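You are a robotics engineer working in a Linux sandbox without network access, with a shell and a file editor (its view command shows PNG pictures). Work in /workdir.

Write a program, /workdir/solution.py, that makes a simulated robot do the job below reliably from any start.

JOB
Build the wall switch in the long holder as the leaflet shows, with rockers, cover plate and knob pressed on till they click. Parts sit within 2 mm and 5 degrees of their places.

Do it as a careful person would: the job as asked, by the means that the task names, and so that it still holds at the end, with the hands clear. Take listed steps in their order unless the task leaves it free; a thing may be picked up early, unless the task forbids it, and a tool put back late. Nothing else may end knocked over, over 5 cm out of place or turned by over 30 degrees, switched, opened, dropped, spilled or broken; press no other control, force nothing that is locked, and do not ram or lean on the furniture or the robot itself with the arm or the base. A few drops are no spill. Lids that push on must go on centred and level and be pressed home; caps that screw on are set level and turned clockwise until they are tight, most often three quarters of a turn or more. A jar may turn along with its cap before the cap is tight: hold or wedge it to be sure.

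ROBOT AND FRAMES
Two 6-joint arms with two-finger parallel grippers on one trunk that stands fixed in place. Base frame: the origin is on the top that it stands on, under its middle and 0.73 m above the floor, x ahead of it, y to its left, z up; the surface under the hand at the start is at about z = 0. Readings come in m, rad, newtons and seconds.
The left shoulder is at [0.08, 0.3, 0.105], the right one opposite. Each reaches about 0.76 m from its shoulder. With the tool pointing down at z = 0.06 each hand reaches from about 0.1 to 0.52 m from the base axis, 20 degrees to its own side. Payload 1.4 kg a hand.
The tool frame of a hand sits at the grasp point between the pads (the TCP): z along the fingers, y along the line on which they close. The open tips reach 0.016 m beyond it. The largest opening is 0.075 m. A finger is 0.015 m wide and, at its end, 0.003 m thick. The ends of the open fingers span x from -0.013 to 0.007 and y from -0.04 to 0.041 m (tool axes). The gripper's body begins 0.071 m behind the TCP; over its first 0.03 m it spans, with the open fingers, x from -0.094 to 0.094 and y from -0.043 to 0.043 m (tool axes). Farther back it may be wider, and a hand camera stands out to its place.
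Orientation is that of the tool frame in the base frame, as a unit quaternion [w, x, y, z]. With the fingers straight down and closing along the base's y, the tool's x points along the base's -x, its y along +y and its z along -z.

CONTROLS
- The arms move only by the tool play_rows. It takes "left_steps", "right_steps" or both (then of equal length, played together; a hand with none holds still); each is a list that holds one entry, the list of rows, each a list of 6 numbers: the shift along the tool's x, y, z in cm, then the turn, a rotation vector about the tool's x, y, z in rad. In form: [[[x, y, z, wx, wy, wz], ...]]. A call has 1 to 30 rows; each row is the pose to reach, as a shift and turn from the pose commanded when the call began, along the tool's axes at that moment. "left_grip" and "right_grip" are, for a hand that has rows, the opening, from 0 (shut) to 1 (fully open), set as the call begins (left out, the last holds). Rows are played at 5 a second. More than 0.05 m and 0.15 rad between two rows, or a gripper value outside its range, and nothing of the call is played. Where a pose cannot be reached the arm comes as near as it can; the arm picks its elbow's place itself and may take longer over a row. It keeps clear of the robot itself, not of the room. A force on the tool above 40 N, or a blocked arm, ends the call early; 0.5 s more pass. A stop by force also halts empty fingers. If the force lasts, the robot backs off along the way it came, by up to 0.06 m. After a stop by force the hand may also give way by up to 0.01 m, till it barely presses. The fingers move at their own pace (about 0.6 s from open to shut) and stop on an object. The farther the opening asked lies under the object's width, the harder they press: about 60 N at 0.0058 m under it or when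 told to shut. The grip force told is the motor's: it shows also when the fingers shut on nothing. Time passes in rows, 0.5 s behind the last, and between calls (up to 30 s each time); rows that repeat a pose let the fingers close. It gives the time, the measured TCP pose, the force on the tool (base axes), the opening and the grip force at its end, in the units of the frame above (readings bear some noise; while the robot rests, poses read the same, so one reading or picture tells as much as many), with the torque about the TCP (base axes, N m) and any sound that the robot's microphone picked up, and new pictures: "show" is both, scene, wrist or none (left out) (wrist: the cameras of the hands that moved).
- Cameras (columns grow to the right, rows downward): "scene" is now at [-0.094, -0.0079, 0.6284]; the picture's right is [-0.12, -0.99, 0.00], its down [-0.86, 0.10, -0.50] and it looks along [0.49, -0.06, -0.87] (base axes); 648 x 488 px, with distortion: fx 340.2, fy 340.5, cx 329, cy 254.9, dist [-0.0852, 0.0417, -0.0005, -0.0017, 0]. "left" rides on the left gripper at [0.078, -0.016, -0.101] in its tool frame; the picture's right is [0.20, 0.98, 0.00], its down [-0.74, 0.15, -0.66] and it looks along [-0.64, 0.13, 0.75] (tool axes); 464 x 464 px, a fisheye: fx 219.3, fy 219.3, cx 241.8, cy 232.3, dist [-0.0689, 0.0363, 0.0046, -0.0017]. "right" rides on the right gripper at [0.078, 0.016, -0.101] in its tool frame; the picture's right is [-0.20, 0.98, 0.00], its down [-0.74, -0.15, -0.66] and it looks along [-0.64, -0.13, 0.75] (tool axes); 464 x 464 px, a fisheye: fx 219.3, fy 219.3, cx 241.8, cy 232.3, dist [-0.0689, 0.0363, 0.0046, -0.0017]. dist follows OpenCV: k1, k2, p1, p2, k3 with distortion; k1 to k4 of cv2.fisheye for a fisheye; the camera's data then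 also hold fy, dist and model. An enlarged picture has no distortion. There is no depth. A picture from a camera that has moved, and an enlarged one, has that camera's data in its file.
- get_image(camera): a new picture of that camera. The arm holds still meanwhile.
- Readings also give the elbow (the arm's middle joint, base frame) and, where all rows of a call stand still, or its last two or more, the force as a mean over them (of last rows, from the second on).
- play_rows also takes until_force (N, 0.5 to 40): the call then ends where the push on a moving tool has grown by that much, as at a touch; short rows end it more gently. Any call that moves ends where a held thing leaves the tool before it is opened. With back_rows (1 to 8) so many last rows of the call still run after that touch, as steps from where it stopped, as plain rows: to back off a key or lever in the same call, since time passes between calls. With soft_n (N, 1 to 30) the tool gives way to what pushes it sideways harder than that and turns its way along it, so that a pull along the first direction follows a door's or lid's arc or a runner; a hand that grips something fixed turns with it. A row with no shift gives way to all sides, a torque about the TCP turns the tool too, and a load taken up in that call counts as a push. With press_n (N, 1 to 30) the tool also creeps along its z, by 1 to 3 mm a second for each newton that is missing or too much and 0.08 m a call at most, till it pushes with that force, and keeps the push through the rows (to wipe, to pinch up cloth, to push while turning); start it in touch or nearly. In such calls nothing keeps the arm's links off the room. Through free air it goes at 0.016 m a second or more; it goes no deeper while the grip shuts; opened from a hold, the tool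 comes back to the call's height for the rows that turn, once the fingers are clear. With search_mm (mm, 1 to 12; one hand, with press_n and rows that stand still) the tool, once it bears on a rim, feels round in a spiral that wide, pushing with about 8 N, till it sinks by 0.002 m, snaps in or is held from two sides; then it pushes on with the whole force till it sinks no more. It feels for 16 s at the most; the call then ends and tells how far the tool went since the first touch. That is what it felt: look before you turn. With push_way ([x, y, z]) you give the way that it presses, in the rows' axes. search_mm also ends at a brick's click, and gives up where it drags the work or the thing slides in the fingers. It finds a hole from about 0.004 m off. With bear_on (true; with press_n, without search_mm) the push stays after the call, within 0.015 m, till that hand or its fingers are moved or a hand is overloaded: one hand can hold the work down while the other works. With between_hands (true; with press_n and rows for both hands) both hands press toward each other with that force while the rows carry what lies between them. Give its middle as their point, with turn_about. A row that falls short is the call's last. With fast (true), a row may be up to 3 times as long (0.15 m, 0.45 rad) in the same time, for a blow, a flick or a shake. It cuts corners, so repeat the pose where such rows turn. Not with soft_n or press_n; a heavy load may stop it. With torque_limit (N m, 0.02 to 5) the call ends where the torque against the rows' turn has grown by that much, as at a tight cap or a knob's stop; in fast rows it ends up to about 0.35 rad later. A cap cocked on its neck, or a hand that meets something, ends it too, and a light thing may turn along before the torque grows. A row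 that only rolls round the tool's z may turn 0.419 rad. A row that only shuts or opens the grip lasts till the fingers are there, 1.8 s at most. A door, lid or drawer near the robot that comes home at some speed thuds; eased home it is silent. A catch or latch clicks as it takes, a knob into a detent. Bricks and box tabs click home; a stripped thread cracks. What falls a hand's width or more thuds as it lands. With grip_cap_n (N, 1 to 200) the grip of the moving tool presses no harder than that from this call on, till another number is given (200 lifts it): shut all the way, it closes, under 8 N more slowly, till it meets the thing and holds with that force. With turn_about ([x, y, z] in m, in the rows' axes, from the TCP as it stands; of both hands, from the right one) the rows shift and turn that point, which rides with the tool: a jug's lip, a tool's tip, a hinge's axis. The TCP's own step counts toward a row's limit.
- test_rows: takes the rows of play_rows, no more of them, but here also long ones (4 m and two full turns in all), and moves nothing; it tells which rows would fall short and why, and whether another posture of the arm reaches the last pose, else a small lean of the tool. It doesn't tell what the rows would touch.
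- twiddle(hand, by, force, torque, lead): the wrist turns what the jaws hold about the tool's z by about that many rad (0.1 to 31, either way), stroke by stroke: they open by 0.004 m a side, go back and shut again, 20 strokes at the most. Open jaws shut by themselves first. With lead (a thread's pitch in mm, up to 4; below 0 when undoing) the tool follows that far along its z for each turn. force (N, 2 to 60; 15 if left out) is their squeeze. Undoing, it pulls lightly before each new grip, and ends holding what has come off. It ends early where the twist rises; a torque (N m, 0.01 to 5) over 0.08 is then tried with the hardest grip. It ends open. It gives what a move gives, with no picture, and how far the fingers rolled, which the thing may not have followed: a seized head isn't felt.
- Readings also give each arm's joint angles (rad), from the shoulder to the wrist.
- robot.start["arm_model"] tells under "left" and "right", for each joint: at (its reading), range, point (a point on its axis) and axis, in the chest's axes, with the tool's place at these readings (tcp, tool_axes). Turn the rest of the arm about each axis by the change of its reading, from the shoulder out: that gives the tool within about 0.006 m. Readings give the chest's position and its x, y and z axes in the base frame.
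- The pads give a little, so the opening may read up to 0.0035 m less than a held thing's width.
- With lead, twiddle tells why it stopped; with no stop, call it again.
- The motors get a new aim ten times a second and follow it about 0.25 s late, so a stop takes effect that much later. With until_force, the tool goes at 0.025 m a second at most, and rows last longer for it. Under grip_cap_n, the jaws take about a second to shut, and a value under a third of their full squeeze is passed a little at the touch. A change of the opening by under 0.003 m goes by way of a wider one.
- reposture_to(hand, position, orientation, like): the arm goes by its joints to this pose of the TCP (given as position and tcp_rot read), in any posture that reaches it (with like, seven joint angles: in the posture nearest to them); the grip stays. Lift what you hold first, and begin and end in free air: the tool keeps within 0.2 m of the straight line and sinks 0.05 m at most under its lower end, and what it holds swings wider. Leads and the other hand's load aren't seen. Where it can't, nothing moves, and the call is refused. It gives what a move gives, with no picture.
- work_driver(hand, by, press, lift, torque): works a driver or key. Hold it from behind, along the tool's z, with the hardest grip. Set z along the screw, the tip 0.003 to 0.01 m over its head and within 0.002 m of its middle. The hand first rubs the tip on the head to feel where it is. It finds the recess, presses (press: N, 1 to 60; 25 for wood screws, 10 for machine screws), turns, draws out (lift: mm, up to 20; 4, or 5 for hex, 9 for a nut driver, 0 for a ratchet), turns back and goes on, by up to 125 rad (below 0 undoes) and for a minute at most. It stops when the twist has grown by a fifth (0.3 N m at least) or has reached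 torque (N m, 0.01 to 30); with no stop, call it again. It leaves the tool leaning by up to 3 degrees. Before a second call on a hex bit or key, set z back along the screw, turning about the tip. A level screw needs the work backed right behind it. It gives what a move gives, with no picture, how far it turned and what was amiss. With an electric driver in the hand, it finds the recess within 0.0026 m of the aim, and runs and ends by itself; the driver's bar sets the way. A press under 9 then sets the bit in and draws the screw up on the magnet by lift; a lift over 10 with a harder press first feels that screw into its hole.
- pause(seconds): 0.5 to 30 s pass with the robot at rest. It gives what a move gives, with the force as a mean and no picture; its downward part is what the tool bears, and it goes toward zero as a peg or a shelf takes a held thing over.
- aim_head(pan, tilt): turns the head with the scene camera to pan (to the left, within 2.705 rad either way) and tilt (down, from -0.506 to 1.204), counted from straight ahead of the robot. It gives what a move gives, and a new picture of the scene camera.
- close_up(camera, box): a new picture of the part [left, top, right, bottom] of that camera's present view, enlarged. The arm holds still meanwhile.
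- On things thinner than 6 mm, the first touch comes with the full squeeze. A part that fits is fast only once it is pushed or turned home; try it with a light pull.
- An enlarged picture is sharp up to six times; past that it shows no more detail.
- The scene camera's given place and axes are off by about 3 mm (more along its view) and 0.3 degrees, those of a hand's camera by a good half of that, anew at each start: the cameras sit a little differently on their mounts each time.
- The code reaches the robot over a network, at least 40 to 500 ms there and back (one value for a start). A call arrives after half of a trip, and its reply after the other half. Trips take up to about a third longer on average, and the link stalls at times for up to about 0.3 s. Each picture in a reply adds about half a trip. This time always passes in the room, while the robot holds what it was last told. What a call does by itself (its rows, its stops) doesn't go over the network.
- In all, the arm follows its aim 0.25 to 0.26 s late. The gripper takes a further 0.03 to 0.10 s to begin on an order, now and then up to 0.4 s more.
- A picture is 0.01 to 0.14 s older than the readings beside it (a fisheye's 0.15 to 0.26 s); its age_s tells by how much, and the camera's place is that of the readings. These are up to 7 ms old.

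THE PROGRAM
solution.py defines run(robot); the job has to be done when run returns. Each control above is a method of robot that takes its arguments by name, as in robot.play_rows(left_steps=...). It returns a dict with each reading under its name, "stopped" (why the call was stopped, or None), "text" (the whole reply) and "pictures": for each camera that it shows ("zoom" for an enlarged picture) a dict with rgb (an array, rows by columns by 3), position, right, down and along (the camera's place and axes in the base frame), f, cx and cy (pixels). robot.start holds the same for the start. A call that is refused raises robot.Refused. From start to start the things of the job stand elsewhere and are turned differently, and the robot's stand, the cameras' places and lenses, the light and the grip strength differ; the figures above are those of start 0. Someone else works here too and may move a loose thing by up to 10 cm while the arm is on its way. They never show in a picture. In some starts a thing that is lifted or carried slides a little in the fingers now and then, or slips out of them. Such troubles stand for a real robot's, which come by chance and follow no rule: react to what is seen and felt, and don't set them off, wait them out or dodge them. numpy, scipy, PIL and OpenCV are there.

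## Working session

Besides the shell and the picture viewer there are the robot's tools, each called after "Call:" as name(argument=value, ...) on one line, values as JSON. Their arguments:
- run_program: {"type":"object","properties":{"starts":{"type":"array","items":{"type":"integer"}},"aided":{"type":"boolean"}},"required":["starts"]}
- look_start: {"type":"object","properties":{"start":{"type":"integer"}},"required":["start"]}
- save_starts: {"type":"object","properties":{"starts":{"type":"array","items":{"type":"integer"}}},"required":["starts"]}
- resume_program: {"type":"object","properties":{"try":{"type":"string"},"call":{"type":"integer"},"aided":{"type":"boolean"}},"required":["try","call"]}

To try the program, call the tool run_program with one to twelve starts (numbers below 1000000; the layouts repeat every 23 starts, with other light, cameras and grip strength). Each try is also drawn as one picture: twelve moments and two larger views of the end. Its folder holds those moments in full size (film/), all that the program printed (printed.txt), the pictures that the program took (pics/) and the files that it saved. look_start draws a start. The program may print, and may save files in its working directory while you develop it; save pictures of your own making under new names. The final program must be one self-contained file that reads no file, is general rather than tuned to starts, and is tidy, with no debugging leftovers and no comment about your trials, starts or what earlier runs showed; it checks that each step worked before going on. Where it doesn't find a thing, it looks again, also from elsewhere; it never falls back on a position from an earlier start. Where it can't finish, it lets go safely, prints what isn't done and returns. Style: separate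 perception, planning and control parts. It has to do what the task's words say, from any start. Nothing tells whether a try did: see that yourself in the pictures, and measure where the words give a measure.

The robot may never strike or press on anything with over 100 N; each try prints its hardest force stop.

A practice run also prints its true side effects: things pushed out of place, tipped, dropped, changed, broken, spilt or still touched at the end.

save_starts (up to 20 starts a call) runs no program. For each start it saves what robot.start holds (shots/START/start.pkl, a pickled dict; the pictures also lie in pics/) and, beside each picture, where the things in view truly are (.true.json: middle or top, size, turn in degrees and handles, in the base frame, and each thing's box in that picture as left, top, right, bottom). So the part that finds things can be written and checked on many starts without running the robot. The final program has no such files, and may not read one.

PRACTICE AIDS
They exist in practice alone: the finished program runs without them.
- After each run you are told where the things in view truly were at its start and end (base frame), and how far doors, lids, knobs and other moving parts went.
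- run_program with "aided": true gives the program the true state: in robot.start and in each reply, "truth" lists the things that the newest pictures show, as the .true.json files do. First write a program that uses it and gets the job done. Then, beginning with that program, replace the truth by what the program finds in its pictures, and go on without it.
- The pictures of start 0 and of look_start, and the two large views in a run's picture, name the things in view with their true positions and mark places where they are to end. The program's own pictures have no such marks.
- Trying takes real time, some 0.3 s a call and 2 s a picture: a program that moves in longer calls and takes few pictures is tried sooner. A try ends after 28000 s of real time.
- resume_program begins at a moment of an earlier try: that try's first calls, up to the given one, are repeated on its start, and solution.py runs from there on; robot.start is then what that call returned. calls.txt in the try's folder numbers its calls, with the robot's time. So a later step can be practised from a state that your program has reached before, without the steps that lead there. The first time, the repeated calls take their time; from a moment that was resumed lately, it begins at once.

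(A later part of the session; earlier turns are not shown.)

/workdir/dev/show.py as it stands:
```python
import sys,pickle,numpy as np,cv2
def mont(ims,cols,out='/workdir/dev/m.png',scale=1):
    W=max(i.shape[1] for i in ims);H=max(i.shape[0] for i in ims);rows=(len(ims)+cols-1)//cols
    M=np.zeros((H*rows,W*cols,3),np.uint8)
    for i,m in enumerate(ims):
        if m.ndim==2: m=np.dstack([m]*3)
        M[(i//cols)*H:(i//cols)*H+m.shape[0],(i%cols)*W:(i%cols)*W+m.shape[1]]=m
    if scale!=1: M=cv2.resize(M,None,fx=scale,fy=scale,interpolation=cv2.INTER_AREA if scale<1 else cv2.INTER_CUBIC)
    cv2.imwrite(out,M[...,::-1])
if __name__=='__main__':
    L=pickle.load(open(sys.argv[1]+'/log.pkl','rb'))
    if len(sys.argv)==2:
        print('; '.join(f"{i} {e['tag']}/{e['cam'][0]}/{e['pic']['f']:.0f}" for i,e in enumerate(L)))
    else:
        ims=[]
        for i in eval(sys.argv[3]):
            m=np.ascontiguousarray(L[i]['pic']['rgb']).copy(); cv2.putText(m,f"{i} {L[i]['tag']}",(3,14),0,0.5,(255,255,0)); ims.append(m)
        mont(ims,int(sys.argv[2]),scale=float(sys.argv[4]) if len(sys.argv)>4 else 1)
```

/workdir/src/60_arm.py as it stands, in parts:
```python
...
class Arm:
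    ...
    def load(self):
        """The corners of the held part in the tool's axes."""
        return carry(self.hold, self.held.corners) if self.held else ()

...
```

```bash
cd /workdir && cat src/60_arm.py src/65_scout.py
```

```text
# ======================================================================================
# Control
# ======================================================================================

class Setback(Exception):
    """A step did not work out and may be tried again."""


class Rig:
    """The robot's latest readings, the clicks that it has heard, and its cameras."""

    def __init__(self, robot):
        self.robot = robot
        self.readings = robot.start
        self.lenses = {name: View(picture) for name, picture in robot.start["pictures"].items()}
        self.clicks = 0

    def act(self, control, **arguments):
        try:
            self.readings = getattr(self.robot, control)(**arguments)
        except self.robot.Refused as refusal:
            raise Setback(f"{control} was refused: {refusal}") from refusal
        self.clicks += bool(re.search(r"heard:.*(snap|click)", self.readings["text"]))
        return self.readings

    def aim_head(self, point):
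        """Turns the scene camera toward a point."""
        x, y, z = point - self.lenses["scene"].pose[:3, 3]
        reply = self.act("aim_head", pan=float(np.clip(np.arctan2(y, x), -1.5, 1.5)),
                         tilt=float(min(np.arctan2(-z, np.hypot(x, y)), 1.2)))
        self.lenses["scene"] = View(reply["pictures"]["scene"])

    def close_up(self, camera, points):
        """An enlarged picture round points given in the camera's axes."""
        lens = self.lenses[camera]
        pixels = np.clip(lens.pixels(points), 0, (lens.width, lens.height))
        low, high = np.floor(pixels.min(axis=0)), np.ceil(pixels.max(axis=0))
        if (high - low).min() < 16:
            raise Setback(f"the {camera} camera does not look that way")
        return View(self.robot.close_up(camera=camera, box=[int(n) for n in (*low, *high)])["pictures"]["zoom"])


class Arm:
    """One arm, moved in true poses: its readings corrected by what its camera has seen."""

    def __init__(self, rig, side):
        self.rig, self.side = rig, side
        start = rig.robot.start
        chest = rigid(np.array(start["chest axes"]).T, start["chest position"])
        self.linkage = Linkage(start["arm_model"][side], chest)
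        self.error = ReadingError(self.linkage, self.angles)
        self.mount = inverse(self.read_pose) @ rig.lenses[side].pose
        self.command = self.read_pose    # what the motors will read once they have followed their aim
        self.command_known = False
        self.calibrated = False
        self.held = None                 # the kind of part in the fingers
        self.hold = None                 # its pose in the tool's axes

    def reading(self, name):
        return self.rig.readings[f"{self.side}_{name}"]

    @property
    def angles(self):
        return np.array(self.reading("joint angles"))[Linkage.JOINTS]

    @property
    def opening(self):
        return self.reading("grip_width")

    @property
    def read_pose(self):
        w, x, y, z = self.reading("tcp_rot")
        return rigid(Rotation.from_quat([x, y, z, w]).as_matrix(), self.reading("position"))

    @property
    def tool(self):
        return nudged(self.read_pose, self.error.offset(self.angles))

    @property
    def camera(self):
        return self.tool @ self.mount

    @property
    def stretches(self):
        """The ends of the arm's straight pieces, from the foot to the fingers."""
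        tool, joints, _ = self.linkage.forward(self.angles)
        chain = [*joints[:4], *carry(tool, [(-0.044, 0, -0.06), self.mount[:3, 3], (0, 0, -0.03)])]
        return list(zip(chain, chain[1:]))

    @property
    def load(self):
        """The corners of the held part in the tool's axes."""
        return carry(self.hold, self.held.corners) if self.held else ()

    def slack(self, tool):
        return self.linkage.slack(self.error.as_read(tool))

    def play(self, poses, opening=None, **options):
        """Plays one row for each of these read poses, in as few calls as the robot allows."""
        if opening is not None:
            options[f"{self.side}_grip"] = float(np.clip(opening / WIDEST, 0, 1))
        while poses:
            offsets = (offset_of(inverse(self.command) @ pose) for pose in poses[:30])
            rows = [(offset * (100, 100, 100, 1, 1, 1)).tolist()
                    for offset in itertools.takewhile(lambda offset: np.linalg.norm(offset[3:]) < 2.9, offsets)]
            reply = self.rig.act("play_rows", **{f"{self.side}_steps": [rows]}, **options)
            self.error.follow(self.angles)
            self.command, poses = poses[len(rows) - 1], poses[len(rows):]
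            if reply["stopped"] or "out of reach" in reply["text"]:
                self.command, self.command_known = self.read_pose, False
                raise Setback(f"the {self.side} arm was stopped: {reply['stopped'] or 'out of reach'}")

    def run_up(self, goal):
        """A read pose above a read goal from which every joint comes in one way, so that friction acts alike."""
        above = raised(goal, 9 * MM)
        angles = self.linkage.angles_for(above)
        if angles is None:
            return goal
        rates = self.linkage.rates(angles)
        swing = 0.028
        foot_turn = -swing * (rates[:3, 4] @ rates[:3, 0]) / (rates[:3, 0] @ rates[:3, 0])
        return nudged(above, rates @ (foot_turn, 0, 0, 0, swing, 0.03))

    def move(self, *tools, fine=False, **options):
        """Moves through free air by way of true tool poses, and learns how far the arm trails its aim."""
        *stations, goal = [self.error.as_read(tool) for tool in tools]
        poses = [self.command]
        for station in stations + [self.run_up(goal) if fine else goal]:
            poses += steps_between(poses[-1], station, 40 * MM, 0.145)
        if fine:
            poses += poses[-1:] + steps_between(poses[-1], goal, 2 * MM, 0.145)
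        trust = 0.6 if self.command_known and np.linalg.norm((goal - self.command)[:3, 3]) < 35 * MM else 1.0
        self.play(poses[1:] + [goal], **options)
        self.command, self.command_known = nudged(goal, trust * offset_of(inverse(goal) @ self.read_pose)), fine

    def lift(self, height):
        self.command = self.command if self.command_known else self.read_pose
        self.move(*steps_between(self.tool, raised(self.tool, height), 12 * MM, 1.0))

    def press(self, force, seconds, **options):
        """Creeps straight down till the hand pushes with a force."""
        down = self.tool[:3, :3].T @ -UP
        self.command_known = False
        self.play([self.command] * int(5 * seconds), press_n=force, push_way=down.tolist(), **options)
        self.command = self.read_pose
        self.error.loosen()

    def grip(self, opening):
        self.play([self.command], opening)

    def screens(self, margin=1.0 * MM):
        """What of the hand stands in its camera's way."""
        return [(solid.moved(inverse(self.mount)), margin) for solid in hand_solids(self.opening)]

    def close_up(self, point, radius):
        """An enlarged picture of a ball round a true point."""
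        middle = carry(inverse(self.camera), point)
        view = self.rig.close_up(self.side, middle + radius * np.vstack([np.eye(3)[:2], -np.eye(3)[:2]]))
        view.pose = self.camera
        return view

    def find_fingers(self):
        """Measures where the camera sits relative to the fingertips."""
        view = self.close_up(carry(self.tool, (0, 0, 5 * MM)), 50 * MM)
        sureness = sureness_of(3 * MM, 3 * MM, 0.15 * DEG, 0.15 * DEG)
        fit = seek_shape(view, fingers_shape(self.opening), inverse(self.mount), sureness, 6 * MM)
        if fit.support > 0.85:
            self.mount = inverse(fit.pose)
        return fit.support > 0.85

    def sight(self, view, shape, pose, spread, screens=(), least=0.7, check=lambda pose: True):
        """Finds a resting thing in a picture and corrects the hand's pose by it.

        Returns the thing's pose, moved by its share of the mismatch, or None if it is not there.
        """
        tool_in_thing = inverse(pose) @ self.tool
        before = self.error.spread_at(tool_in_thing) + spread
        expected = inverse(self.camera) @ pose
        shift, yaw = np.sqrt(np.trace(before[:3, :3])), np.sqrt(before[5, 5])
        variants = [(0, 0, z, 0, 0, turn) for z in ((0, -4 * MM, 4 * MM) if before[2, 2] > (3 * MM) ** 2 else (0,))
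                    for turn in ((0, -3.5 * DEG, 3.5 * DEG) if yaw > 1.5 * DEG else (0,))]
        fit = seek_shape(view, shape, expected, np.linalg.inv(before), 2 * MM + 2.5 * shift,
                         [*self.screens(), *screens], variants)
        if fit.support < least or not check(fit.pose):
            return None
        surprise = offset_of(inverse(expected) @ fit.pose)
        self.error.correct(tool_in_thing, surprise, before, np.linalg.inv(np.linalg.inv(before) + fit.information))
        view.pose = self.camera
        return nudged(pose, spread @ np.linalg.solve(before, surprise))

    def holds(self):
        """Whether the fingers still stand as wide as the part that they took."""
        return self.held is not None and abs(self.opening + MM - width_of(self.held, inverse(self.hold))) < 3.5 * MM

    def find_hold(self, view):
        """Measures how the held part sits in the fingers; it may have slid or swung between them."""
        squared = between_pads(self.hold)
        to_part = transfer(inverse(squared) @ rigid(shift=(0, 0, TIP - 4 * MM)))
        spreads = np.array([3 * MM, 0.4 * MM, 3 * MM, 0.8 * DEG, 6 * DEG, 0.6 * DEG])
        sureness = np.linalg.inv(to_part @ np.diag(spreads ** 2) @ to_part.T)
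        for swings in ((0,), (-4, 4, -8, 8, -13, 13, -19, 19)):
            variants = [to_part @ (0, 0, 0, 0, swing * DEG, 0) for swing in swings]
            fit = seek_shape(view, self.held.shape, inverse(self.mount) @ squared, sureness, 7 * MM,
                             self.screens(0.3 * MM), variants)
            if fit.support > 0.68:
                self.hold = self.mount @ fit.pose
                return
        raise Setback(f"the {self.held.name} cannot be made out in the fingers")
class Scout:
    """Points the cameras at the bench to find the holder, the leaflet and the loose parts."""

    TILE = 0.23

    def __init__(self, rig, arms):
        self.rig, self.arms = rig, arms

    def scene_view(self, middle, half, height=20 * MM):
        """An enlarged scene picture of a square on the bench; the head turns if it has to."""
        corners = box_corners((-half, -half, 0), (half, half, height)) + (*middle[:2], 0)
        lens = self.rig.lenses["scene"]
        inner = 0.3 * corners + 0.7 * corners.mean(axis=0)
        if not lens.shows(lens.pixels(carry(inverse(lens.pose), inner))).all():
            self.rig.aim_head(corners.mean(axis=0))
        return self.rig.close_up("scene", carry(inverse(self.rig.lenses["scene"].pose), corners))

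    def screens(self, view):
        return [(limb(*ends, 0.04).moved(inverse(view.pose)), 0.0) for arm in self.arms for ends in arm.stretches]

    def find_large(self, overview, kind):
        """The best sighting of a large thing: guessed from an overview and confirmed close up."""
        found = []
        for guess in find_parts(overview, [kind], (0.25, 0), 0.6, least=0.4)[:4]:
            middle, half = guess.pose[:2, 3], kind.radius + 20 * MM
            view = self.scene_view(middle, half)
            found += find_parts(view, [kind], middle, half, self.screens(view))
            if any(part.support > 0.8 for part in found):
                break
        return max(found, key=lambda part: part.support, default=None)

    def find_holder(self):
        """The holder's pose, with its label toward the robot."""
        for aside in (0, 0.25, -0.25):
            self.rig.aim_head(np.array([0.26, aside, 0]))
            holder = self.find_large(self.rig.lenses["scene"], HOLDER)
            if holder:
                return holder.pose @ flat(yaw=np.pi * (holder.pose[0, 1] < 0))
        raise Setback("the holder was not found")

    def find_leaflet(self, holder):
        """The pose of the leaflet, which stands somewhere behind the holder."""
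        behind = holder @ flat(0.06, 0.18)
        variants = [(0, y, 0, 0, 0, yaw * DEG) for y in (-0.04, 0, 0.04) for yaw in np.arange(-12, 12.1, 1.5)]
        for half in (0.24, 0.32):
            middle = carry(behind, (0, 0.07, 0.1))
            view = self.scene_view(middle, half, 0.22)
            fit = seek_shape(view, LEAFLET, inverse(view.pose) @ behind, sureness_of(0.1, 0.01 * MM, 0.01 * DEG, 0.3),
                             0.12, self.screens(view), variants, tries=8)
            if fit.support > 0.5:
                return view.pose @ fit.pose
            self.rig.aim_head(middle)
        raise Setback("the leaflet was not found")

    def scan_from_head(self, bench):
        """Lists the loose parts that the scene camera shows."""
        kinds = list(dict.fromkeys(seat.kind for seat in bench.empty))
        self.rig.aim_head(carry(bench.holder, (0, -0.06, 0)))
        overview = self.rig.lenses["scene"]
        found = [part for kind in kinds if kind.large and (part := self.find_large(overview, kind))]
        for step in itertools.product(np.arange(-2, 3), np.arange(-2.5, 3)):
            middle = carry(bench.holder, (0, -0.03, 0))[:2] + self.TILE * np.array(step)
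            if bench.covers(middle, 0.3 * self.TILE):
                half = self.TILE / 2 + 25 * MM
                found += find_parts(self.scene_view(middle, half), [k for k in kinds if not k.large], middle, half)
        bench.note(found)

    @staticmethod
    def scan_from_hand(bench, arm, kinds, steps=((0, 0),)):
        """Looks for parts in squares round the spot under a hand's camera, till one more is found."""
        known = len(bench.loose)
        for ahead, aside in steps:
            middle = carry(arm.tool, (0.05 + 0.1 * ahead, 0.11 * aside, 0)) * (1, 1, 0)
            view = arm.close_up(middle, 0.14)
            bench.note(find_parts(view, kinds, middle, 0.15, arm.screens(), sureness=ROUGHLY_LYING))
            if len(bench.loose) > known:
                return
```

```bash
cd /workdir && cat src/70_fitter.py; cat dev/hooks.py dev/build.py
```

```text
class Builder:
    """Carries out the leaflet's steps and checks each of them."""

    ATTEMPTS = 9
    AROUND = ((0, 0), (0, 1), (0, -1), (-1, 1), (-1, -1), (1, 0))
    FIXED = spread_of(0.01 * MM, 0.01 * MM, 0.01 * DEG, 0.01 * DEG)

    def __init__(self, robot):
        self.rig = Rig(robot)
        self.arms = [Arm(self.rig, side) for side in HANDS]
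        self.scout = Scout(self.rig, self.arms)
        self.bench = self.planner = None
        self.resting = set()

    # Finding things ---------------------------------------------------------------------

    def survey(self):
        for arm in self.arms:
            arm.move(Planner.drawn_in(arm, raised(arm.tool, max(0.0, 0.15 - arm.tool[2, 3])), 0.26))
            arm.find_fingers()
        holder = self.scout.find_holder()
        self.bench = Bench(holder, self.scout.find_leaflet(holder))
        self.planner = Planner(self.bench, self.arms)
        self.search()

    def search(self):
        """Looks for the loose parts: from the head, and from the hands for those that it misses."""
        for arm in self.arms:
            self.rest(arm)
        self.scout.scan_from_head(self.bench)
        for bearings, arm in itertools.product(((70, 30), (-10, -50, -90)), self.arms):
            for lookout in self.planner.lookouts(arm, bearings, 0.27) if self.bench.missing else ():
                if self.bench.missing and self.bench.covers(lookout[:3, 3], 0.08):
                    self.wake(arm)
                    self.travel(arm, lookout, opening=WIDEST)
                    self.scout.scan_from_hand(self.bench, arm, self.bench.missing, self.AROUND)

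    def look_around(self, arm, kind):
        """Looks for a part near where the hand is."""
        self.travel(arm, self.planner.aloft(arm, raised(arm.tool, max(0.0, 0.12 - arm.tool[2, 3]))), opening=WIDEST)
        self.scout.scan_from_hand(self.bench, arm, [kind], self.AROUND)

    def locate(self, arm, part):
        """Finds a loose part under the hand again."""
        view = arm.close_up(carry(part.pose, part.kind.size * UP / 2), part.kind.radius + 18 * MM)
        pose = arm.sight(view, part.kind.shape, part.pose, spread_of(2.5 * MM, 0.2 * MM, 0.05 * DEG, 2 * DEG),
                         least=0.65, check=lambda seen: colour_fits(view, part.kind, seen))
        if pose is None:
            self.bench.loose.remove(part)
            self.look_around(arm, part.kind)
            raise Setback(f"the {part.kind.name} is not where it was seen")
        part.pose = pose

    def sight_assembly(self, arm, view, origin, hiding=()):
        """Corrects a hand's pose by the holder and the parts in it."""
        group = Group((seat.kind.shape, inverse(origin) @ seat.pose, 1.0) for seat in self.bench.filled)
        screens = [(solid.moved(inverse(arm.camera)), 0.7 * MM) for solid in hiding]
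        if arm.sight(view, group, origin, self.FIXED, screens, least=0.55) is None:
            raise Setback("the holder cannot be made out from the hand")

    def refine(self, arm, view, seat, hiding=()):
        """Measures where in its play a fitted part sits."""
        others = [solid for other in self.bench.filled[self.bench.filled.index(seat) + 1:]
                  for solid in other.kind.solids(other.pose)]
        screens = arm.screens() + [(solid.moved(inverse(view.pose)), 0.4 * MM) for solid in [*hiding, *others]]
        sureness = sureness_of(0.4 * MM, 0.01 * MM, 0.01 * DEG, 0.4 * MM / seat.kind.radius)
        to_camera = inverse(view.pose)
        fit = fit_shape(view, seat.kind.shape, to_camera @ seat.place, sureness, to_camera @ seat.pose, screens,
                        blurs=(2, 1.5, 1, 1))
        if fit.support > 0.6 and fit.share > 0.35:
            shift = view.pose @ fit.pose @ inverse(seat.pose)
            for other in self.bench.filled:
                if seat in other.stack:
                    other.pose = shift @ other.pose

    def watch(self, leg, seat, refine=False):
        """How far the held part is from its place, as six numbers in the seat's axes."""
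        arm = leg.arm
        self.check_hold(arm)
        view = arm.close_up((arm.tool @ arm.hold)[:3, 3], max(52 * MM, seat.kind.radius + 20 * MM))
        arm.find_hold(view)
        self.sight_assembly(arm, view, seat.place, seat.kind.solids(arm.tool @ arm.hold))
        for lower in seat.base.stack[1:] if refine else ():
            self.refine(arm, view, lower, seat.kind.solids(arm.tool @ arm.hold))
        return offset_of(inverse(seat.place) @ arm.tool @ arm.hold @ inverse(leg.turn))

    # Moving -----------------------------------------------------------------------------

    def travel(self, arm, goal, **options):
        self.resting.discard(arm)
        arm.move(*self.planner.route(arm, goal, arm.load)[0], **options)

    def rest(self, arm):
        if arm not in self.resting:
            self.travel(arm, self.planner.rest_pose(arm))
            self.resting.add(arm)

    def wake(self, arm):
        """Clears the other arm away; the first time, measures this arm's error on the holder."""
        for other in self.arms:
            if other is not arm:
                self.rest(other)
        if not arm.calibrated:
            self.travel(arm, self.planner.facing(arm, self.bench.holder[:3, 3]), opening=WIDEST)
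            self.sight_assembly(arm, arm.close_up(self.bench.holder[:3, 3], 0.13), self.bench.holder)
            arm.calibrated = True

    # Handling ---------------------------------------------------------------------------

    @staticmethod
    def check_hold(arm):
        if not arm.holds():
            raise Setback(f"the {arm.held.name} is not in the fingers")

    def fetch(self, leg):
        """Picks a loose part up."""
        arm, part = leg.arm, leg.part
        self.wake(arm)
        hover = part.kind.size[2] - part.kind.tips_mm * MM + 20 * MM
        self.travel(arm, raised(part.pose @ leg.grasp, hover), opening=leg.opening, fine=True)
        self.locate(arm, part)
        self.grab(leg)
        self.bench.loose.remove(part)
        arm.lift(24 * MM)
        self.check_hold(arm)

    def grab(self, leg):
        """Lowers the open fingers round a part and shuts them."""
        arm, part = leg.arm, leg.part
        for patience in (1, 1, 1.3, 1.7, 2.2):
            arm.move(part.pose @ leg.grasp, fine=True)
            self.locate(arm, part)
            miss = offset_of(inverse(part.pose) @ arm.tool @ inverse(leg.grasp))
            if (np.abs(miss) < patience * np.array([2 * MM, 2 * MM, 1 * MM, 1.5 * DEG, 3 * DEG, 2.5 * DEG])).all():
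                break
        else:
            part.failed_grasps.append((arm.side, leg.grasp))
            raise Setback(f"the fingers did not get round the {part.kind.name}")
        arm.grip(0)
        arm.held, arm.hold = part.kind, between_pads(inverse(arm.tool) @ part.pose)

    def over_seat(self, leg, seat, height, aside=(0, 0)):
        """The tool pose that has the held part at a height over its place."""
        return seat.place @ flat(*aside, height) @ leg.turn @ inverse(leg.arm.hold)

    def line_up(self, leg, seat, aside):
        """Brings the held part to rest just above what guides it."""
        height = (seat.kind.entry_mm + 3) * MM
        for patience in (1, 1.2, 1.5, 1.8, 2.2):
            leg.arm.move(self.over_seat(leg, seat, height, aside), fine=True)
            miss = self.watch(leg, seat) - (*aside, height, 0, 0, 0)
            turn = min(1.5 * DEG, 0.45 * MM / seat.kind.radius)
            if (np.abs(miss) < patience * np.array([0.6 * MM, 0.6 * MM, 2 * MM, DEG, DEG, turn])).all():
                return

    def push_home(self, leg, seat):
        """Lowers the lined-up part and presses it; whether it went in."""
        arm, kind, clicks = leg.arm, seat.kind, self.rig.clicks
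        for force in (5, 10, 18):
            arm.press(force, 1.6 + (kind.entry_mm / 9 if force == 5 else 0))
            if kind.clicks and self.rig.clicks > clicks:
                return True
            height = self.watch(leg, seat)[2]
            if height > (kind.entry_mm - 1.5) * MM:
                return False
            fingers_down = carry(inverse(seat.place) @ arm.tool, (0, 0, TIP))[2] < (kind.entry_mm + 1) * MM
            if not kind.clicks and (height < 1.5 * MM or fingers_down):
                return True
        return False

    def insert(self, leg, seat):
        """Takes the held part to its seat and fits it."""
        self.travel(leg.arm, self.over_seat(leg, seat, (seat.kind.entry_mm + 22) * MM), fine=True)
        self.watch(leg, seat, refine=True)
        for aside in np.array([(0, 0), (0, 0), (0.8, 0), (-0.8, 0), (0, 0.7), (0, -0.7), (1.5, 0), (-1.5, 0)]) * MM:
            self.line_up(leg, seat, aside)
            if self.push_home(leg, seat):
                return
            leg.arm.lift(14 * MM)
            self.watch(leg, seat, refine=True)
        raise Setback(f"the {seat.kind.name} did not go in")

    def let_go(self, arm):
        arm.grip(min(WIDEST, arm.opening + 12 * MM))
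        arm.held = arm.hold = None
        arm.lift(30 * MM)

    def confirm(self, leg, seat):
        """Checks, with the hand clear, that a part sits in its place."""
        arm = leg.arm
        view = arm.close_up(seat.place[:3, 3], max(60 * MM, seat.kind.radius + 20 * MM))
        self.sight_assembly(arm, view, seat.place, seat.kind.solids(seat.place))
        screens = arm.screens() + [(solid.moved(inverse(view.pose)), 0.0) for other in self.bench.filled
                                   for solid in other.kind.solids(other.pose)]
        fit = seek_shape(view, seat.kind.shape, inverse(view.pose) @ seat.place,
                         sureness_of(0.7 * MM, 3 * MM, 3 * DEG, 1.5 * DEG), 6 * MM, screens)
        miss = offset_of(inverse(seat.place) @ view.pose @ fit.pose)
        if fit.support < 0.6 or np.abs(miss[:3]).max() > 1.6 * MM or np.abs(miss[3:]).max() > 4 * DEG:
            raise Setback(f"the {seat.kind.name} does not sit in its place")
        seat.pose = seat.place @ flat(*np.clip(miss[:2], -0.4 * MM, 0.4 * MM))

    def set_down(self, arm, place):
        """Stands the held part on the bench."""
        kind = arm.held
        self.travel(arm, raised(place, 15 * MM) @ inverse(arm.hold))
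        self.check_hold(arm)
        arm.find_hold(arm.close_up((arm.tool @ arm.hold)[:3, 3], kind.radius + 25 * MM))
        arm.move(raised(place, 5 * MM) @ inverse(arm.hold))
        arm.press(4, 2.4)
        pose = arm.tool @ arm.hold
        self.let_go(arm)
        self.bench.note([Sighting(kind, flat(*pose[:2, 3], 0, yaw_of(pose)), 1.0)])

    def recover(self):
        """After a setback: stands a part that is still held on the bench, and lifts the hands."""
        for arm in self.arms:
            if arm.holds():
                arm.lift(20 * MM)
                self.set_down(arm, self.planner.parking_for(arm))
            elif arm.held:
                arm.held = arm.hold = None

    # The job ----------------------------------------------------------------------------

    def advance(self, seat):
        """Does the next errand toward filling a seat."""
        leg = self.planner.next_leg(seat)
        if leg is None:
            self.search()
            leg = self.planner.next_leg(seat)
        if leg is None:
            raise Setback(f"no {seat.kind.name} was found within reach")
        self.fetch(leg)
        if leg.spot is not None:
            self.set_down(leg.arm, leg.spot)
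        else:
            self.insert(leg, seat)
            self.let_go(leg.arm)
            self.confirm(leg, seat)

    def fill(self, seat):
        for _ in range(self.ATTEMPTS):
            try:
                self.recover()
                self.advance(seat)
            except Setback as setback:
                print(f"{seat.kind.name}: {setback}")
            if seat.pose is not None:
                return
        raise Setback(f"the {seat.kind.name} could not be fitted")

    def build(self):
        self.survey()
        for seat in self.bench.empty:
            self.fill(seat)

    def finish(self):
        """Leaves the hands empty and clear of the work."""
        if self.planner:
            self.recover()
            for arm in self.arms:
                self.rest(arm)


def run(robot):
    builder = Builder(robot)
    for stage in (builder.build, builder.finish):
        try:
            stage()
        except Setback as setback:
            print(f"Stopped: {setback}.")
    left = builder.bench.empty if builder.bench else leaflet_steps(None)[1:]
    print("Not fitted: " + ", ".join(seat.kind.name for seat in left) if left else "The wall switch is built.")
# debugging hooks, exec'd at the end of the program's namespace
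import pickle, time, os, functools, traceback
np.set_printoptions(precision=2, suppress=True, linewidth=220)
STD=('clock','left_','right_','chest','head','left joints','right joints')
G={}
def o6(T):
    o=offset_of(T) if np.ndim(T)==2 else T; return np.r_[o[:3]*1000,o[3:]/DEG]
def log(*a): print(G['S'].n,G['S'].last['clock'],*a,file=G['log'],flush=True)
class Spy:
    def __init__(s,robot):
        s._r=robot; s.start=robot.start; s.Refused=robot.Refused; s.n=0; s.last=robot.start; s.truth={}; s.rec=open('rec.pkl','wb'); os.makedirs('dbg',exist_ok=True); s.f=open('calls.log','w')
    def __getattr__(s,name):
        if name.startswith('__'): raise AttributeError(name)
        def call(**kw):
            try: r=getattr(s._r,name)(**kw)
            finally: s.n+=1
            if 'left_position' in r: s.last=r
            if r.get('truth'): s.truth=r['truth']
            extra=[l for l in r['text'].split('\n') if not l.startswith(STD)] if name not in('close_up','get_image') else []
            a={k:(f"{len(v[0])}x{np.round(v[0][-1],2).tolist()}" if k.endswith('steps') else np.round(v,2).tolist() if not isinstance(v,str) else v) for k,v in kw.items()}
            h='left' if 'left_steps' in kw else 'right' if 'right_steps' in kw else None
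            print(s.n,s.last['clock'],name,a,(r[h+'_position'],r[h+'_wrist_force'],r[h+'_grip_width'],r[h+'_joint angles']) if h and name=='play_rows' else '',extra,file=s.f,flush=True)
            if (extra or r.get('stopped')) and name=='play_rows': log('   #',r.get('stopped') or '',' | '.join(extra)[:200])
            return r
        return call
def draw(view,shape,pose,screens,img):
    t=trace(view,shape,pose,screens)
    if len(t.index):
        for p,b in zip(t.pixels,match_edges(view,t,1.0)[1]): cv2.circle(img,(int(round(p[0]*8)),int(round(p[1]*8))),6,(0,255,0) if b>0.5 else (255,0,255),-1,cv2.LINE_AA,3)
    return img
def dump(view): cv2.imwrite(f"dbg/{G['S'].n:03d}.jpg",cv2.putText(view.dbg.copy(),str(G['S'].n),(3,14),0,.5,(255,255,0))[...,::-1],[1,80])
def canvas(view):
    if not hasattr(view,'dbg'): view.dbg=view.rgb.copy()
    return view.dbg
NAMES={id(k.shape):k.name for k in (HOLDER,FRAME,BODY,DIMMER,SLIDER,RED_ROCKER,COVER,KNOB)}; NAMES[id(LEAFLET)]='leaflet'
_seek=seek_shape
def seek_shape(view,shape,exp,sure,reach,screens=(),*a,**k):
    f=_seek(view,shape,exp,sure,reach,screens,*a,**k); G.setdefault('sup',[]).append(round(f.support,2)); G['fit']=f; G['view']=view
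    draw(view,shape,f.pose,screens,canvas(view)); dump(view)
    what=[(NAMES[id(m[0])],m[1]) for m in shape.members] if isinstance(shape,Group) else NAMES.get(id(shape),'fingers')
    pickle.dump(dict(n=G['S'].n,tag=G.get('tag'),what=what,exp=exp,sure=sure,reach=reach,screens=[(s.planes.astype('f4'),m) for s,m in screens],a=a,pose=f.pose,info=f.information,support=f.support,cam=view.pose,
        read={k:v for k,v in G['S'].last.items() if k.startswith(('left_','right_'))}),G['S'].rec); G['S'].rec.flush()
    return f
_find=find_parts
def find_parts(view,kinds,*a,**k):
    r=_find(view,kinds,*a,**k); canvas(view)
    for p in r: draw(view,p.kind.shape,inverse(view.pose)@p.pose,(),view.dbg)
    dump(view); log('   find',[brief(p) for p in r][:6]); return r
def brief(p): return f"{p.kind.name.split()[-1] if 'rocker' not in p.kind.name else p.kind.name[:3]} {p.pose[0,3]*1000:.0f},{p.pose[1,3]*1000:.0f} {p.support:.2f}"
def sups(): return G.pop('sup',[])
def hook(cls,name,after=None,before=None):
    if not hasattr(cls,name): return
    f=getattr(cls,name)
    def g(s,*a,**k):
        if before: before(s,*a,**k)
        old=G.get('tag'); G['tag']=name
        try: r=f(s,*a,**k)
        except Setback as e:
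            if not getattr(e,'told',0): log('!! SETBACK in',name,':',e,sups()); e.told=1
            raise
        finally: G['tag']=old
        if after: after(s,r,*a,**k)
        return r
    setattr(cls,name,g)
def legtext(l): return 'None' if l is None else f"{l.arm.side} {brief(l.part)} turn {yaw_of(l.grasp)/DEG:.0f} lean {np.arcsin(-l.grasp[2,0])/DEG:.0f} open {l.opening*1000:.0f} cost {l.cost:.1f}"+(f" RELAY {o6(l.spot)[[0,1,5]].round()}" if l.spot is not None else '')
class Pk(pickle.Pickler):
    def persistent_id(s,o):
        if isinstance(o,Spy): return 'spy'
        if isinstance(o,Kind): return 'K'+next(n for n,v in globals().items() if v is o)
        if isinstance(o,type) and globals().get(o.__name__) is o and o.__module__==Spy.__module__: return 'K'+o.__name__
class Up(pickle.Unpickler):
    def persistent_load(s,i): return G['S'] if i=='spy' else globals()[i[1:]]
def save(b):
    os.makedirs('state',exist_ok=True)
    for v in b.rig.lenses.values(): v.__dict__.pop('dbg',None)
    keep={k:(v.rgb,v.tone) for k,v in b.rig.lenses.items()}
    for v in b.rig.lenses.values(): v.rgb=v.tone=None
    r=b.rig.readings; b.rig.readings=None
    try: Pk(open(f"state/{G['S'].n}.pkl",'wb')).dump(b)
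    finally:
        b.rig.readings=r
        for k,v in b.rig.lenses.items(): v.rgb,v.tone=keep[k]
def truth_of(kind,near):
    T=[t for t in G['S'].truth if t['name']==kind.name]
    return min(((t['centre'],t['yaw'],t['tilt']) for t in T),key=lambda t:np.linalg.norm(t[0]-near[:3,3]),default='')
err=lambda a:o6(a.error.offset(a.angles)).round(1)
hook(Arm,'find_fingers',lambda s,r:log('fingers',s.side,r,s.mount[:3,3]*1000,sups()))
hook(Scout,'find_holder',lambda s,r:log('holder',o6(r)[[0,1,5]]))
hook(Scout,'find_leaflet',lambda s,r,h:log('leaflet',o6(inverse(h)@r)[[0,1,5]],sups()))
hook(Scout,'scan_from_head',lambda s,r,b,*a:log('HEAD SCAN',len(b.loose),[brief(p) for p in b.loose],'missing',[k.name for k in b.missing]))
hook(Builder,'search',lambda s,r,*a:log('SEARCHED',len(s.bench.loose),'missing',[k.name for k in s.bench.missing]))
hook(Builder,'fill',before=lambda s,seat:(log('==',s.bench.seats.index(seat),seat.kind.name),save(s)))
hook(Builder,'recover',before=lambda s:save(s))
hook(Planner,'next_leg',lambda s,r,seat:log('LEG',legtext(r),'%.1fs'%(time.process_time()-G['t'])),lambda *a:G.update(t=time.process_time()))
hook(Planner,'rest_pose',lambda s,r,a:log('rest',a.side,r[:3,3]))
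hook(Builder,'wake',lambda s,r,a:G.get('sup') and log('wake',a.side,'err',err(a),sups()))
hook(Builder,'locate',lambda s,r,a,p,*_:log('  locate',sups(),'miss',o6(inverse(p.pose)@a.tool@inverse(G['leg'].grasp)).round(1),'moved',o6(inverse(G['p0'])@p.pose)[[0,1,5]].round(1),'jump',o6(inverse(G['t0'])@a.tool).round(1)),lambda s,a,p,*_:G.update(t0=a.tool,p0=p.pose))
hook(Builder,'fetch',lambda s,r,l:log('  got',round(l.arm.opening*1000,1),'hold',o6(l.grasp@l.arm.hold).round(1),'err',err(l.arm)),lambda s,l:G.update(leg=l))
hook(Builder,'watch',lambda s,r,l,seat,**k:log('  watch',G['tag'],sups(),'miss',o6(r).round(1),'hold',o6(l.grasp@l.arm.hold).round(1),'jump',o6(inverse(G['t0'])@l.arm.tool).round(1),'Fz',l.arm.reading('wrist_force')[2]),lambda s,l,seat,**k:G.update(t0=l.arm.tool))
hook(Builder,'push_home',lambda s,r,l,seat:log('  PUSH',seat.kind.name,r))
hook(Builder,'confirm',lambda s,r,l,seat:log('  CONFIRM',seat.kind.name,r,sups(),o6(inverse(seat.place)@G['view'].pose@G['fit'].pose).round(1),truth_of(seat.kind,seat.place)))
for _n in ('line_up','insert','set_down','advance','survey','finish','grab','look_around'): hook(Builder,_n)
hook(Builder,'set_down',lambda s,r,*a:log('  set down',sups()))
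_route=Planner.route
def _travel(s,arm,goal,_t=Builder.travel,**k):
    room=_route(s.planner,arm,goal,arm.load)[1]
    if room<0.008: log('   tight route %.0f'%(room*1000))
    return _t(s,arm,goal,**k)
Builder.travel=_travel
_run=run
def run(robot):
    G['S']=S=Spy(robot); G['log']=open('log.txt','w'); t=time.time()
    if 'state' in OPT:
        S.n=int(os.path.basename(OPT['state'])[:-4]); old=Up(open(OPT['state'],'rb')).load(); old.rig.readings=S.start
        Builder.__init__=lambda s,r:s.__dict__.update(old.__dict__); Builder.survey=lambda s:None
    if 'patch' in OPT: exec(open(OPT['patch']).read(),globals())
    try: _run(S)
    except BaseException: log('CRASH',traceback.format_exc()); raise
    log('END real %.0f cpu %.0f'%(time.time()-t,time.process_time()))
"""python build.py [final|debug] -> solution.py"""
import glob,sys
parts=[open(f).read().strip('\n') for f in sorted(glob.glob('/workdir/src/*.py'))]
text='\n\n\n'.join(parts)+'\n'
mode=sys.argv[1] if len(sys.argv)>1 else 'debug'
if mode!='final':
    text+=f'\n\nimport sys; sys.path.insert(0,"/workdir/dev")\nexec(compile(open("/workdir/dev/hooks.py").read(),"hooks.py","exec"))\nOPT={dict(a.split("=",1) for a in sys.argv[2:])!r}\n'
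open('/workdir/solution.py','w').write(text); print(mode,text.count('\n'),'lines')
```

```bash
cd /workdir && python dev/build.py debug && cat dev/lib.py && python -c "
import pickle
d=pickle.load(open('dev/layouts.pkl','rb')); print(type(d), list(d.keys())[:3]); print({k:(type(v), len(v)) for k,v in d[0].items()} if isinstance(d[0],dict) else [type(x) for x in d[0]])"
```

```text
debug 1795 lines
"""loads src/*.py into one namespace, plus drawing helpers"""
import glob,pickle,json,sys,time
for _f in sorted(glob.glob('/workdir/src/*.py')):
    exec(compile(open(_f).read(),_f,'exec'))
from show import mont
np.set_printoptions(precision=2, suppress=True, linewidth=200)
def draw(view,shape,pose,screens=(),img=None,col=None,up=1):
    if img is None: img=cv2.resize(view.rgb,None,fx=up,fy=up,interpolation=cv2.INTER_CUBIC)
    t=trace(view,shape,pose,screens)
    if len(t.index)==0: return img
    m,b=match_edges(view,t,1.0)
    for p,bb in zip(t.pixels,b):
        c=col or ((0,255,0) if bb>0.5 else (255,0,255))
        q=(p+0.5)*up-0.5
        cv2.circle(img,(int(round(q[0]*8)),int(round(q[1]*8))),7,c,-1,cv2.LINE_AA,3)
    return img
def label(img,s):
    cv2.putText(img,s,(3,14),0,0.5,(0,0,0),3); cv2.putText(img,s,(3,14),0,0.5,(255,255,0)); return img
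def o6(T): 
    o=offset_of(T); return np.r_[o[:3]*1000,o[3:]/DEG]
def rpose(r,h):
    w,x,y,z=r[h+"_tcp_rot"]; return rigid(Rotation.from_quat([x,y,z,w]).as_matrix(),r[h+"_position"])
<class 'dict'> [0, 1, 2]
{'holder': (<class 'numpy.ndarray'>, 4), 'leaf': (<class 'numpy.ndarray'>, 4), 'parts': (<class 'list'>, 13)}
```

Call:
run_program(starts=[0])

```text
start 0: the program ran to its end; ended at 226 s after 122 calls; force stops 0; side effects: none; picture: runs/012_start0/film.png
truly, at the start (base frame, m): switch frame middle [0.132, 0.119, 0.006], turned -91.0 degrees; switch body middle [0.206, -0.08, 0.01], turned -129.0 degrees; contact slider middle [0.205, -0.167, 0.006], turned 99.0 degrees; switch body middle [0.237, 0.099, 0.01], turned 144.0 degrees; contact slider middle [0.431, -0.345, 0.006], turned 171.0 degrees; switch body middle [0.148, -0.259, 0.01], turned -5.0 degrees; contact slider middle [0.422, -0.102, 0.006], turned -59.0 degrees; dimmer module middle [0.408, 0.064, 0.015], turned 163.0 degrees; red rocker middle [0.323, -0.252, 0.006], turned 119.0 degrees; white rocker middle [0.399, -0.242, 0.006], turned 116.0 degrees; white rocker middle [0.211, -0.345, 0.006], turned 20.0 degrees; cover plate middle [0.363, 0.182, 0.004], turned 81.0 degrees; dimmer knob middle [0.332, -0.178, 0.008], turned 77.0 degrees; contact deck middle [0.37, -0.47, 0.008], turned -85.0 degrees; contact deck middle [0.465, -0.47, 0.008], turned -96.0 degrees; contact deck middle [0.275, -0.47, 0.008], turned -93.0 degrees
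truly, at the end (base frame, m): switch frame middle [0.315, -0.005, 0.017], turned -90.0 degrees; switch body middle [0.315, 0.008, 0.024], turned -90.0 degrees; contact slider middle [0.205, -0.167, 0.006], turned 99.0 degrees; switch body middle [0.315, 0.033, 0.024], turned 90.0 degrees; contact slider middle [0.431, -0.345, 0.006], turned 171.0 degrees; switch body middle [0.148, -0.259, 0.01], turned -5.0 degrees; contact slider middle [0.422, -0.102, 0.006], turned -59.0 degrees; dimmer module middle [0.408, 0.064, 0.015], turned 163.0 degrees; red rocker middle [0.323, -0.252, 0.006], turned 119.0 degrees; white rocker middle [0.399, -0.242, 0.006], turned 116.0 degrees; white rocker middle [0.211, -0.345, 0.006], turned 20.0 degrees; cover plate middle [0.363, 0.182, 0.004], turned 81.0 degrees; dimmer knob middle [0.332, -0.178, 0.008], turned 77.0 degrees; contact deck middle [0.275, -0.47, 0.008], turned -93.0 degrees; rear plate middle [0.275, -0.59, 0.041], turned -86.0 degrees; contact deck middle [0.37, -0.47, 0.008], turned -85.0 degrees
switch body: the right arm was stopped: out of reach
switch body: the switch body is not where it was seen
switch body: the right arm was stopped: out of reach
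switch body: the switch body is not where it was seen
switch body: the right arm was stopped: out of reach
switch body: the switch body is not where it was seen
switch body: the right arm was stopped: out of reach
switch body: the switch body is not where it was seen
switch body: the switch body is not where it was seen
Stopped: the switch body could not be fitted.
Not fitted: switch body, dimmer module, contact slider, contact slider, contact slider, red rocker, white rocker, white rocker, cover plate, dimmer knob
```

```bash
cd /workdir && cut -c1-260 runs/012_start0/log.txt
```

```text
2 1.7 fingers left True [  77.08  -14.6  -101.38] [0.96]
4 3.9 fingers right True [  78.55   15.54 -101.87] [0.97]
5 5.7    find ['holder 320,-3 0.85', 'holder 556,-210 0.51', 'holder 598,-87 0.49', 'holder 223,-9 0.46', 'holder 654,-259 0.45', 'holder 605,97 0.43']
6 5.7    find ['holder 319,-3 0.77']
7 5.7    find []
8 5.7    find []
9 5.7    find []
9 5.7 holder [318.65  -3.42 -90.06]
10 5.7 leaflet [ 76.27 207.14  -2.  ] [0.59]
10 5.7 rest left [0.09 0.5  0.15]
11 15.4 rest right [ 0.09 -0.5   0.15]
13 20.8    find ['frame 136,122 0.85', 'frame 725,-110 0.53', 'frame 578,-227 0.51', 'frame 604,-94 0.50', 'frame 300,-30 0.41', 'frame 545,-12 0.40']
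14 20.8    find ['frame 135,121 0.95']
14 20.8    find ['plate 369,185 0.87', 'plate 137,125 0.69', 'plate 326,-8 0.64', 'plate 613,-81 0.61', 'plate 669,-239 0.49', 'plate -14,8 0.47']
15 20.8    find ['plate 368,185 0.90']
16 20.8    find ['body 151,-258 0.98']
17 20.8    find []
18 20.8    find []
19 20.8    find []
20 20.8    find ['red 326,-251 0.98', 'body 150,-258 0.97', 'whi 213,-344 0.91', 'whi 403,-241 0.85']
21 20.8    find ['red 326,-251 0.98', 'body 209,-79 0.97', 'knob 335,-177 0.95', 'whi 403,-241 0.85', 'slider 208,-166 0.85']
22 20.8    find ['body 241,101 0.99', 'module 412,65 0.96']
23 20.8    find []
24 20.8    find ['whi 403,-241 0.86', 'slider 435,-345 0.76']
25 20.8    find ['whi 403,-241 0.87', 'slider 426,-101 0.72']
26 20.8    find ['module 412,65 0.96']
27 20.8    find []
27 20.8 HEAD SCAN 13 ['frame 135,121 0.95', 'plate 368,185 0.90', 'body 241,101 0.99', 'red 326,-251 0.98', 'body 151,-258 0.98', 'body 209,-79 0.97', 'module 412,65 0.96', 'knob 335,-177 0.95', 'whi 213,-344 0.91', 'whi 403,-241 0.87', 'slider 208,-166 0.85',
27 20.8 SEARCHED 13 missing []
27 20.8 == 1 switch frame
27 20.8 LEG left frame 135,121 0.95 turn 0 lean -0 open 70 cost 0.0 0.1s
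30 42.3 wake left err [-3.9  3.1  0.8 -0.1  0.6  0.3] [0.84]
32 47.9   locate [0.95] miss [ 3.7  0.5 24.5 -1.  -0.2  0. ] moved [-0.8 -1.4  0.2] jump [ 2.2  0.   3.5 -0.6 -0.3 -0. ]
34 50.8   locate [0.94] miss [ 0.  -0.7 -2.  -0.3  0.   0.3] moved [ 0.  -0.3 -0.1] jump [ 0.   0.5  0.4 -0.3 -0.  -0. ]
36 53.7   locate [0.93] miss [-0.1  0.5 -1.5 -0.2  0.1  0.1] moved [-0. -0. -0.] jump [-0.1  0.1  0.  -0.1 -0.  -0. ]
38 56.6   locate [0.92] miss [-0.2 -0.1 -0.5  0.1  0.2 -0.2] moved [-0.1 -0.1 -0. ] jump [-0.2  0.2 -0.1 -0.1 -0.1 -0. ]
40 60.2   got 53.4 hold [ 0.5 -0.   0.4 -0.  -0.2  0. ] err [-0.8  5.   1.5 -0.9  0.3  0.3]
42 65.0   watch insert [0.93, 0.98] miss [ 0.3 -3.5 27.9 -0.5 -0.3 -0.1] hold [ 0.7  0.1  0.6  0.2 -0.2  0.1] jump [-0.4 -1.4  0.4  0.3 -0.1  0.3] Fz -0.5
44 68.0   watch line_up [0.9, 0.92] miss [ 1.3  1.5  9.  -0.4 -0.1  0. ] hold [ 0.7  0.1  0.7  0.2 -0.3  0.1] jump [ 0.2  0.1 -0.   0.3 -0.3 -0. ] Fz 0.1
46 71.0   watch line_up [0.92, 0.97] miss [-0.4 -0.7  7.1  0.2  0.5  0.1] hold [ 0.7  0.1  0.7  0.3 -0.2  0. ] jump [-0.1 -0.2  0.5 -0.2  0.2 -0.1] Fz 0.6
48 74.3   watch push_home [0.92, 0.91] miss [ 0.1 -0.1  2.   0.5  0.2  0.1] hold [ 0.6  0.1  0.6  0.2 -0.1  0. ] jump [-0.2  0.  -0.5 -0.1  0.  -0. ] Fz 6.4
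48 74.3   PUSH switch frame True
51 78.0   CONFIRM switch frame None [0.96, 0.9] [-0.1 -0.2  0.6 -0.6  0.2  0.3] 
51 78.0 == 2 switch body
51 78.0 LEG left body 241,101 0.99 turn 0 lean -0 open 56 cost 0.0 0.2s
53 83.4   locate [0.99] miss [ 0.5 -0.5 34.6  0.   0.6 -0.2] moved [-1.2  0.9  0.2] jump [-1.4  0.4 -1.4 -0.1 -0.5  0. ]
55 86.3   locate [0.99] miss [-1.4  1.3 -0.6  0.  -0.1  0.3] moved [0.6 0.3 0. ] jump [-0.1 -0.2  0.1  0.1  0.   0. ]
57 89.3   got 39.3 hold [ 1.9 -0.   0.7 -0.   0.  -0. ] err [-3.8  2.   0.7 -0.6 -0.5  0.3]
59 93.9   watch insert [0.94, 0.89] miss [ 0.8 -2.  28.6 -0.4  0.  -0.3] hold [ 1.3 -0.1 -0.   0.1  0.1  0. ] jump [-0.1 -1.2  1.4  0.3  0.3  0.2] Fz 0.9
61 97.0   watch line_up [0.81, 0.89] miss [-0.5  1.3 14.8 -0.1  0.1  0. ] hold [ 1.3  0.  -0.1  0.3 -0.2  0. ] jump [-0.   0.1 -0.9 -0.1  0.  -0. ] Fz 0.2
63 100.0   watch line_up [0.79, 0.87] miss [ 0.7  0.6 13.6  0.1  0.3  0.1] hold [ 1.4 -0.  -0.   0.3 -0.3 -0. ] jump [ 0.2 -0.  -0.2  0.   0.   0. ] Fz 0.6
65 103.0   watch line_up [0.83, 0.89] miss [-0.5 -0.3 12.5 -0.5 -0.3  0. ] hold [1.7 0.1 0.6 0.6 0.  0. ] jump [-0.3 -0.   0.1  0.  -0.1 -0. ] Fz -0.3
67 106.9   watch push_home [0.73, 0.88] miss [-0.2 -0.2  0.9  0.1 -0.5  0.2] hold [ 1.4 -0.1  0.1  0.2 -0.1  0.1] jump [-0.3  0.2 -0.6 -0.1 -0.  -0.1] Fz 6.4
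67 106.9   PUSH switch body True
70 111.4   CONFIRM switch body None [0.87, 0.94] [-0.1 -0.1  0.2 -0.2  0.1  0.1] 
70 111.4 == 3 switch body
70 111.4 LEG left body 209,-79 0.97 turn 0 lean -0 open 56 cost 0.0 0.1s
72 116.9   locate [0.99] miss [-0.7  6.8 28.3  0.3 -0.7 -0.2] moved [ 1.4 -1.2  0.1] jump [ 0.6 -1.8  2.8  0.4  0.5  0.1]
74 119.8   locate [0.99] miss [ 0.4 -0.2  0.2 -0.1 -0.2 -0.1] moved [-0.1  0.1  0. ] jump [ 0.6  0.2  0.6 -0.1  0.2 -0. ]
76 122.8   got 39.4 hold [ 0.4 -0.  -0.6 -0.   0.2  0. ] err [ 2.   2.5  4.1 -0.1  1.2  0.5]
78 127.2   watch insert [0.94, 0.94] miss [ 2.2 -0.7 35.7  0.2 -0.2  0.4] hold [-0.3 -0.1 -0.4 -0.  -0.1 -0.1] jump [-1.1 -0.1 -1.9 -0.1 -0.4 -0.1] Fz 1.6
80 130.2   watch line_up [0.84, 0.95] miss [ 2.1  1.1  9.2  0.  -2.   0.1] hold [-2.3 -0.3 -2.4 -0.3  1.6  0.2] jump [ 0.1  0.2  0.3  0.  -0.1  0.1] Fz 0.3
82 133.2   watch line_up [0.83, 0.94] miss [ 0.4  0.1 14.3 -0.2  0.9 -0.4] hold [-0.9 -0.1 -1.1 -0.   0.5 -0. ] jump [-0.4 -0.2 -0.3 -0.  -0.1  0. ] Fz -0.4
84 137.2   watch push_home [0.86, 0.92] miss [-1.1  0.1  1.  -0.5  2.  -0.4] hold [ 0.7  0.1  0.7  0.3 -0.9 -0.1] jump [-0.   0.5 -0.1 -0.  -0.1  0. ] Fz 4.7
84 137.2   PUSH switch body True
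87 141.7   CONFIRM switch body None [0.92, 0.93] [-0.4  0.2  0.1  0.1  0.6 -0.4] 
87 141.7 == 4 switch body
87 141.7 LEG right body 151,-258 0.98 turn -0 lean 8 open 56 cost 4.3 1.2s
87 141.7 rest left [0.09 0.5  0.15]
92 161.1 wake right err [-6.3  4.3  0.6 -0.4 -1.3  1.7] [0.92]
93 167.1    #  right hand out of reach, approached as far as the arm can: row 21 (row 21: the arm would meet the robot's body; short by 0.004 m and 0.017 rad)
93 167.1 !! SETBACK in fetch : the right arm was stopped: out of reach []
93 167.1 LEG right body 151,-258 0.98 turn -0 lean 8 open 56 cost 4.3 1.3s
97 174.3    find []
98 174.3    find ['body 149,-257 0.81']
98 174.3 !! SETBACK in locate : the switch body is not where it was seen [0.76]
98 174.3 LEG right body 149,-257 0.81 turn -0 lean 8 open 56 cost 3.9 1.4s
99 179.7    #  right hand out of reach, approached as far as the arm can: row 10 (row 10: the arm would meet the robot's body; short by 0.003 m and 0.017 rad)
99 179.7 !! SETBACK in fetch : the right arm was stopped: out of reach []
99 179.7 LEG right body 149,-257 0.81 turn -0 lean 8 open 56 cost 3.9 1.4s
103 187.2    find []
104 187.2    find ['body 149,-257 0.74']
104 187.2 !! SETBACK in locate : the switch body is not where it was seen [0.79]
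104 187.2 LEG right body 149,-257 0.74 turn -0 lean 8 open 56 cost 3.5 1.4s
105 191.6    #  right hand out of reach, approached as far as the arm can: row 5 (row 5: the arm would meet the robot's body; short by 0.018 m and 0.017 rad)
105 191.6 !! SETBACK in fetch : the right arm was stopped: out of reach []
105 191.6 LEG right body 149,-257 0.74 turn -0 lean 8 open 56 cost 3.5 1.4s
109 199.0    find []
110 199.0    find ['body 149,-257 0.80']
110 199.0 !! SETBACK in locate : the switch body is not where it was seen [0.73]
110 199.0 LEG right body 149,-257 0.80 turn -0 lean 8 open 56 cost 4.5 1.4s
111 204.4    #  right hand out of reach, approached as far as the arm can: row 10 (row 10: the arm would meet the robot's body; short by 0.003 m and 0.017 rad)
111 204.4 !! SETBACK in fetch : the right arm was stopped: out of reach []
111 204.4 LEG right body 149,-257 0.80 turn -0 lean 8 open 56 cost 4.5 1.4s
115 211.7    find []
116 211.7    find ['body 149,-257 0.78']
116 211.7 !! SETBACK in locate : the switch body is not where it was seen [0.77]
116 211.7 LEG right body 149,-257 0.78 turn -0 lean 8 open 56 cost 4.5 1.4s
120 220.3    find []
121 220.3    find ['body 149,-257 0.78']
121 220.3 !! SETBACK in locate : the switch body is not where it was seen [0.78]
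121 220.3 !! SETBACK in fill : the switch body could not be fitted []
121 220.3 rest right [ 0.09 -0.5   0.15]
122 225.9 END real 328 cpu 32
```

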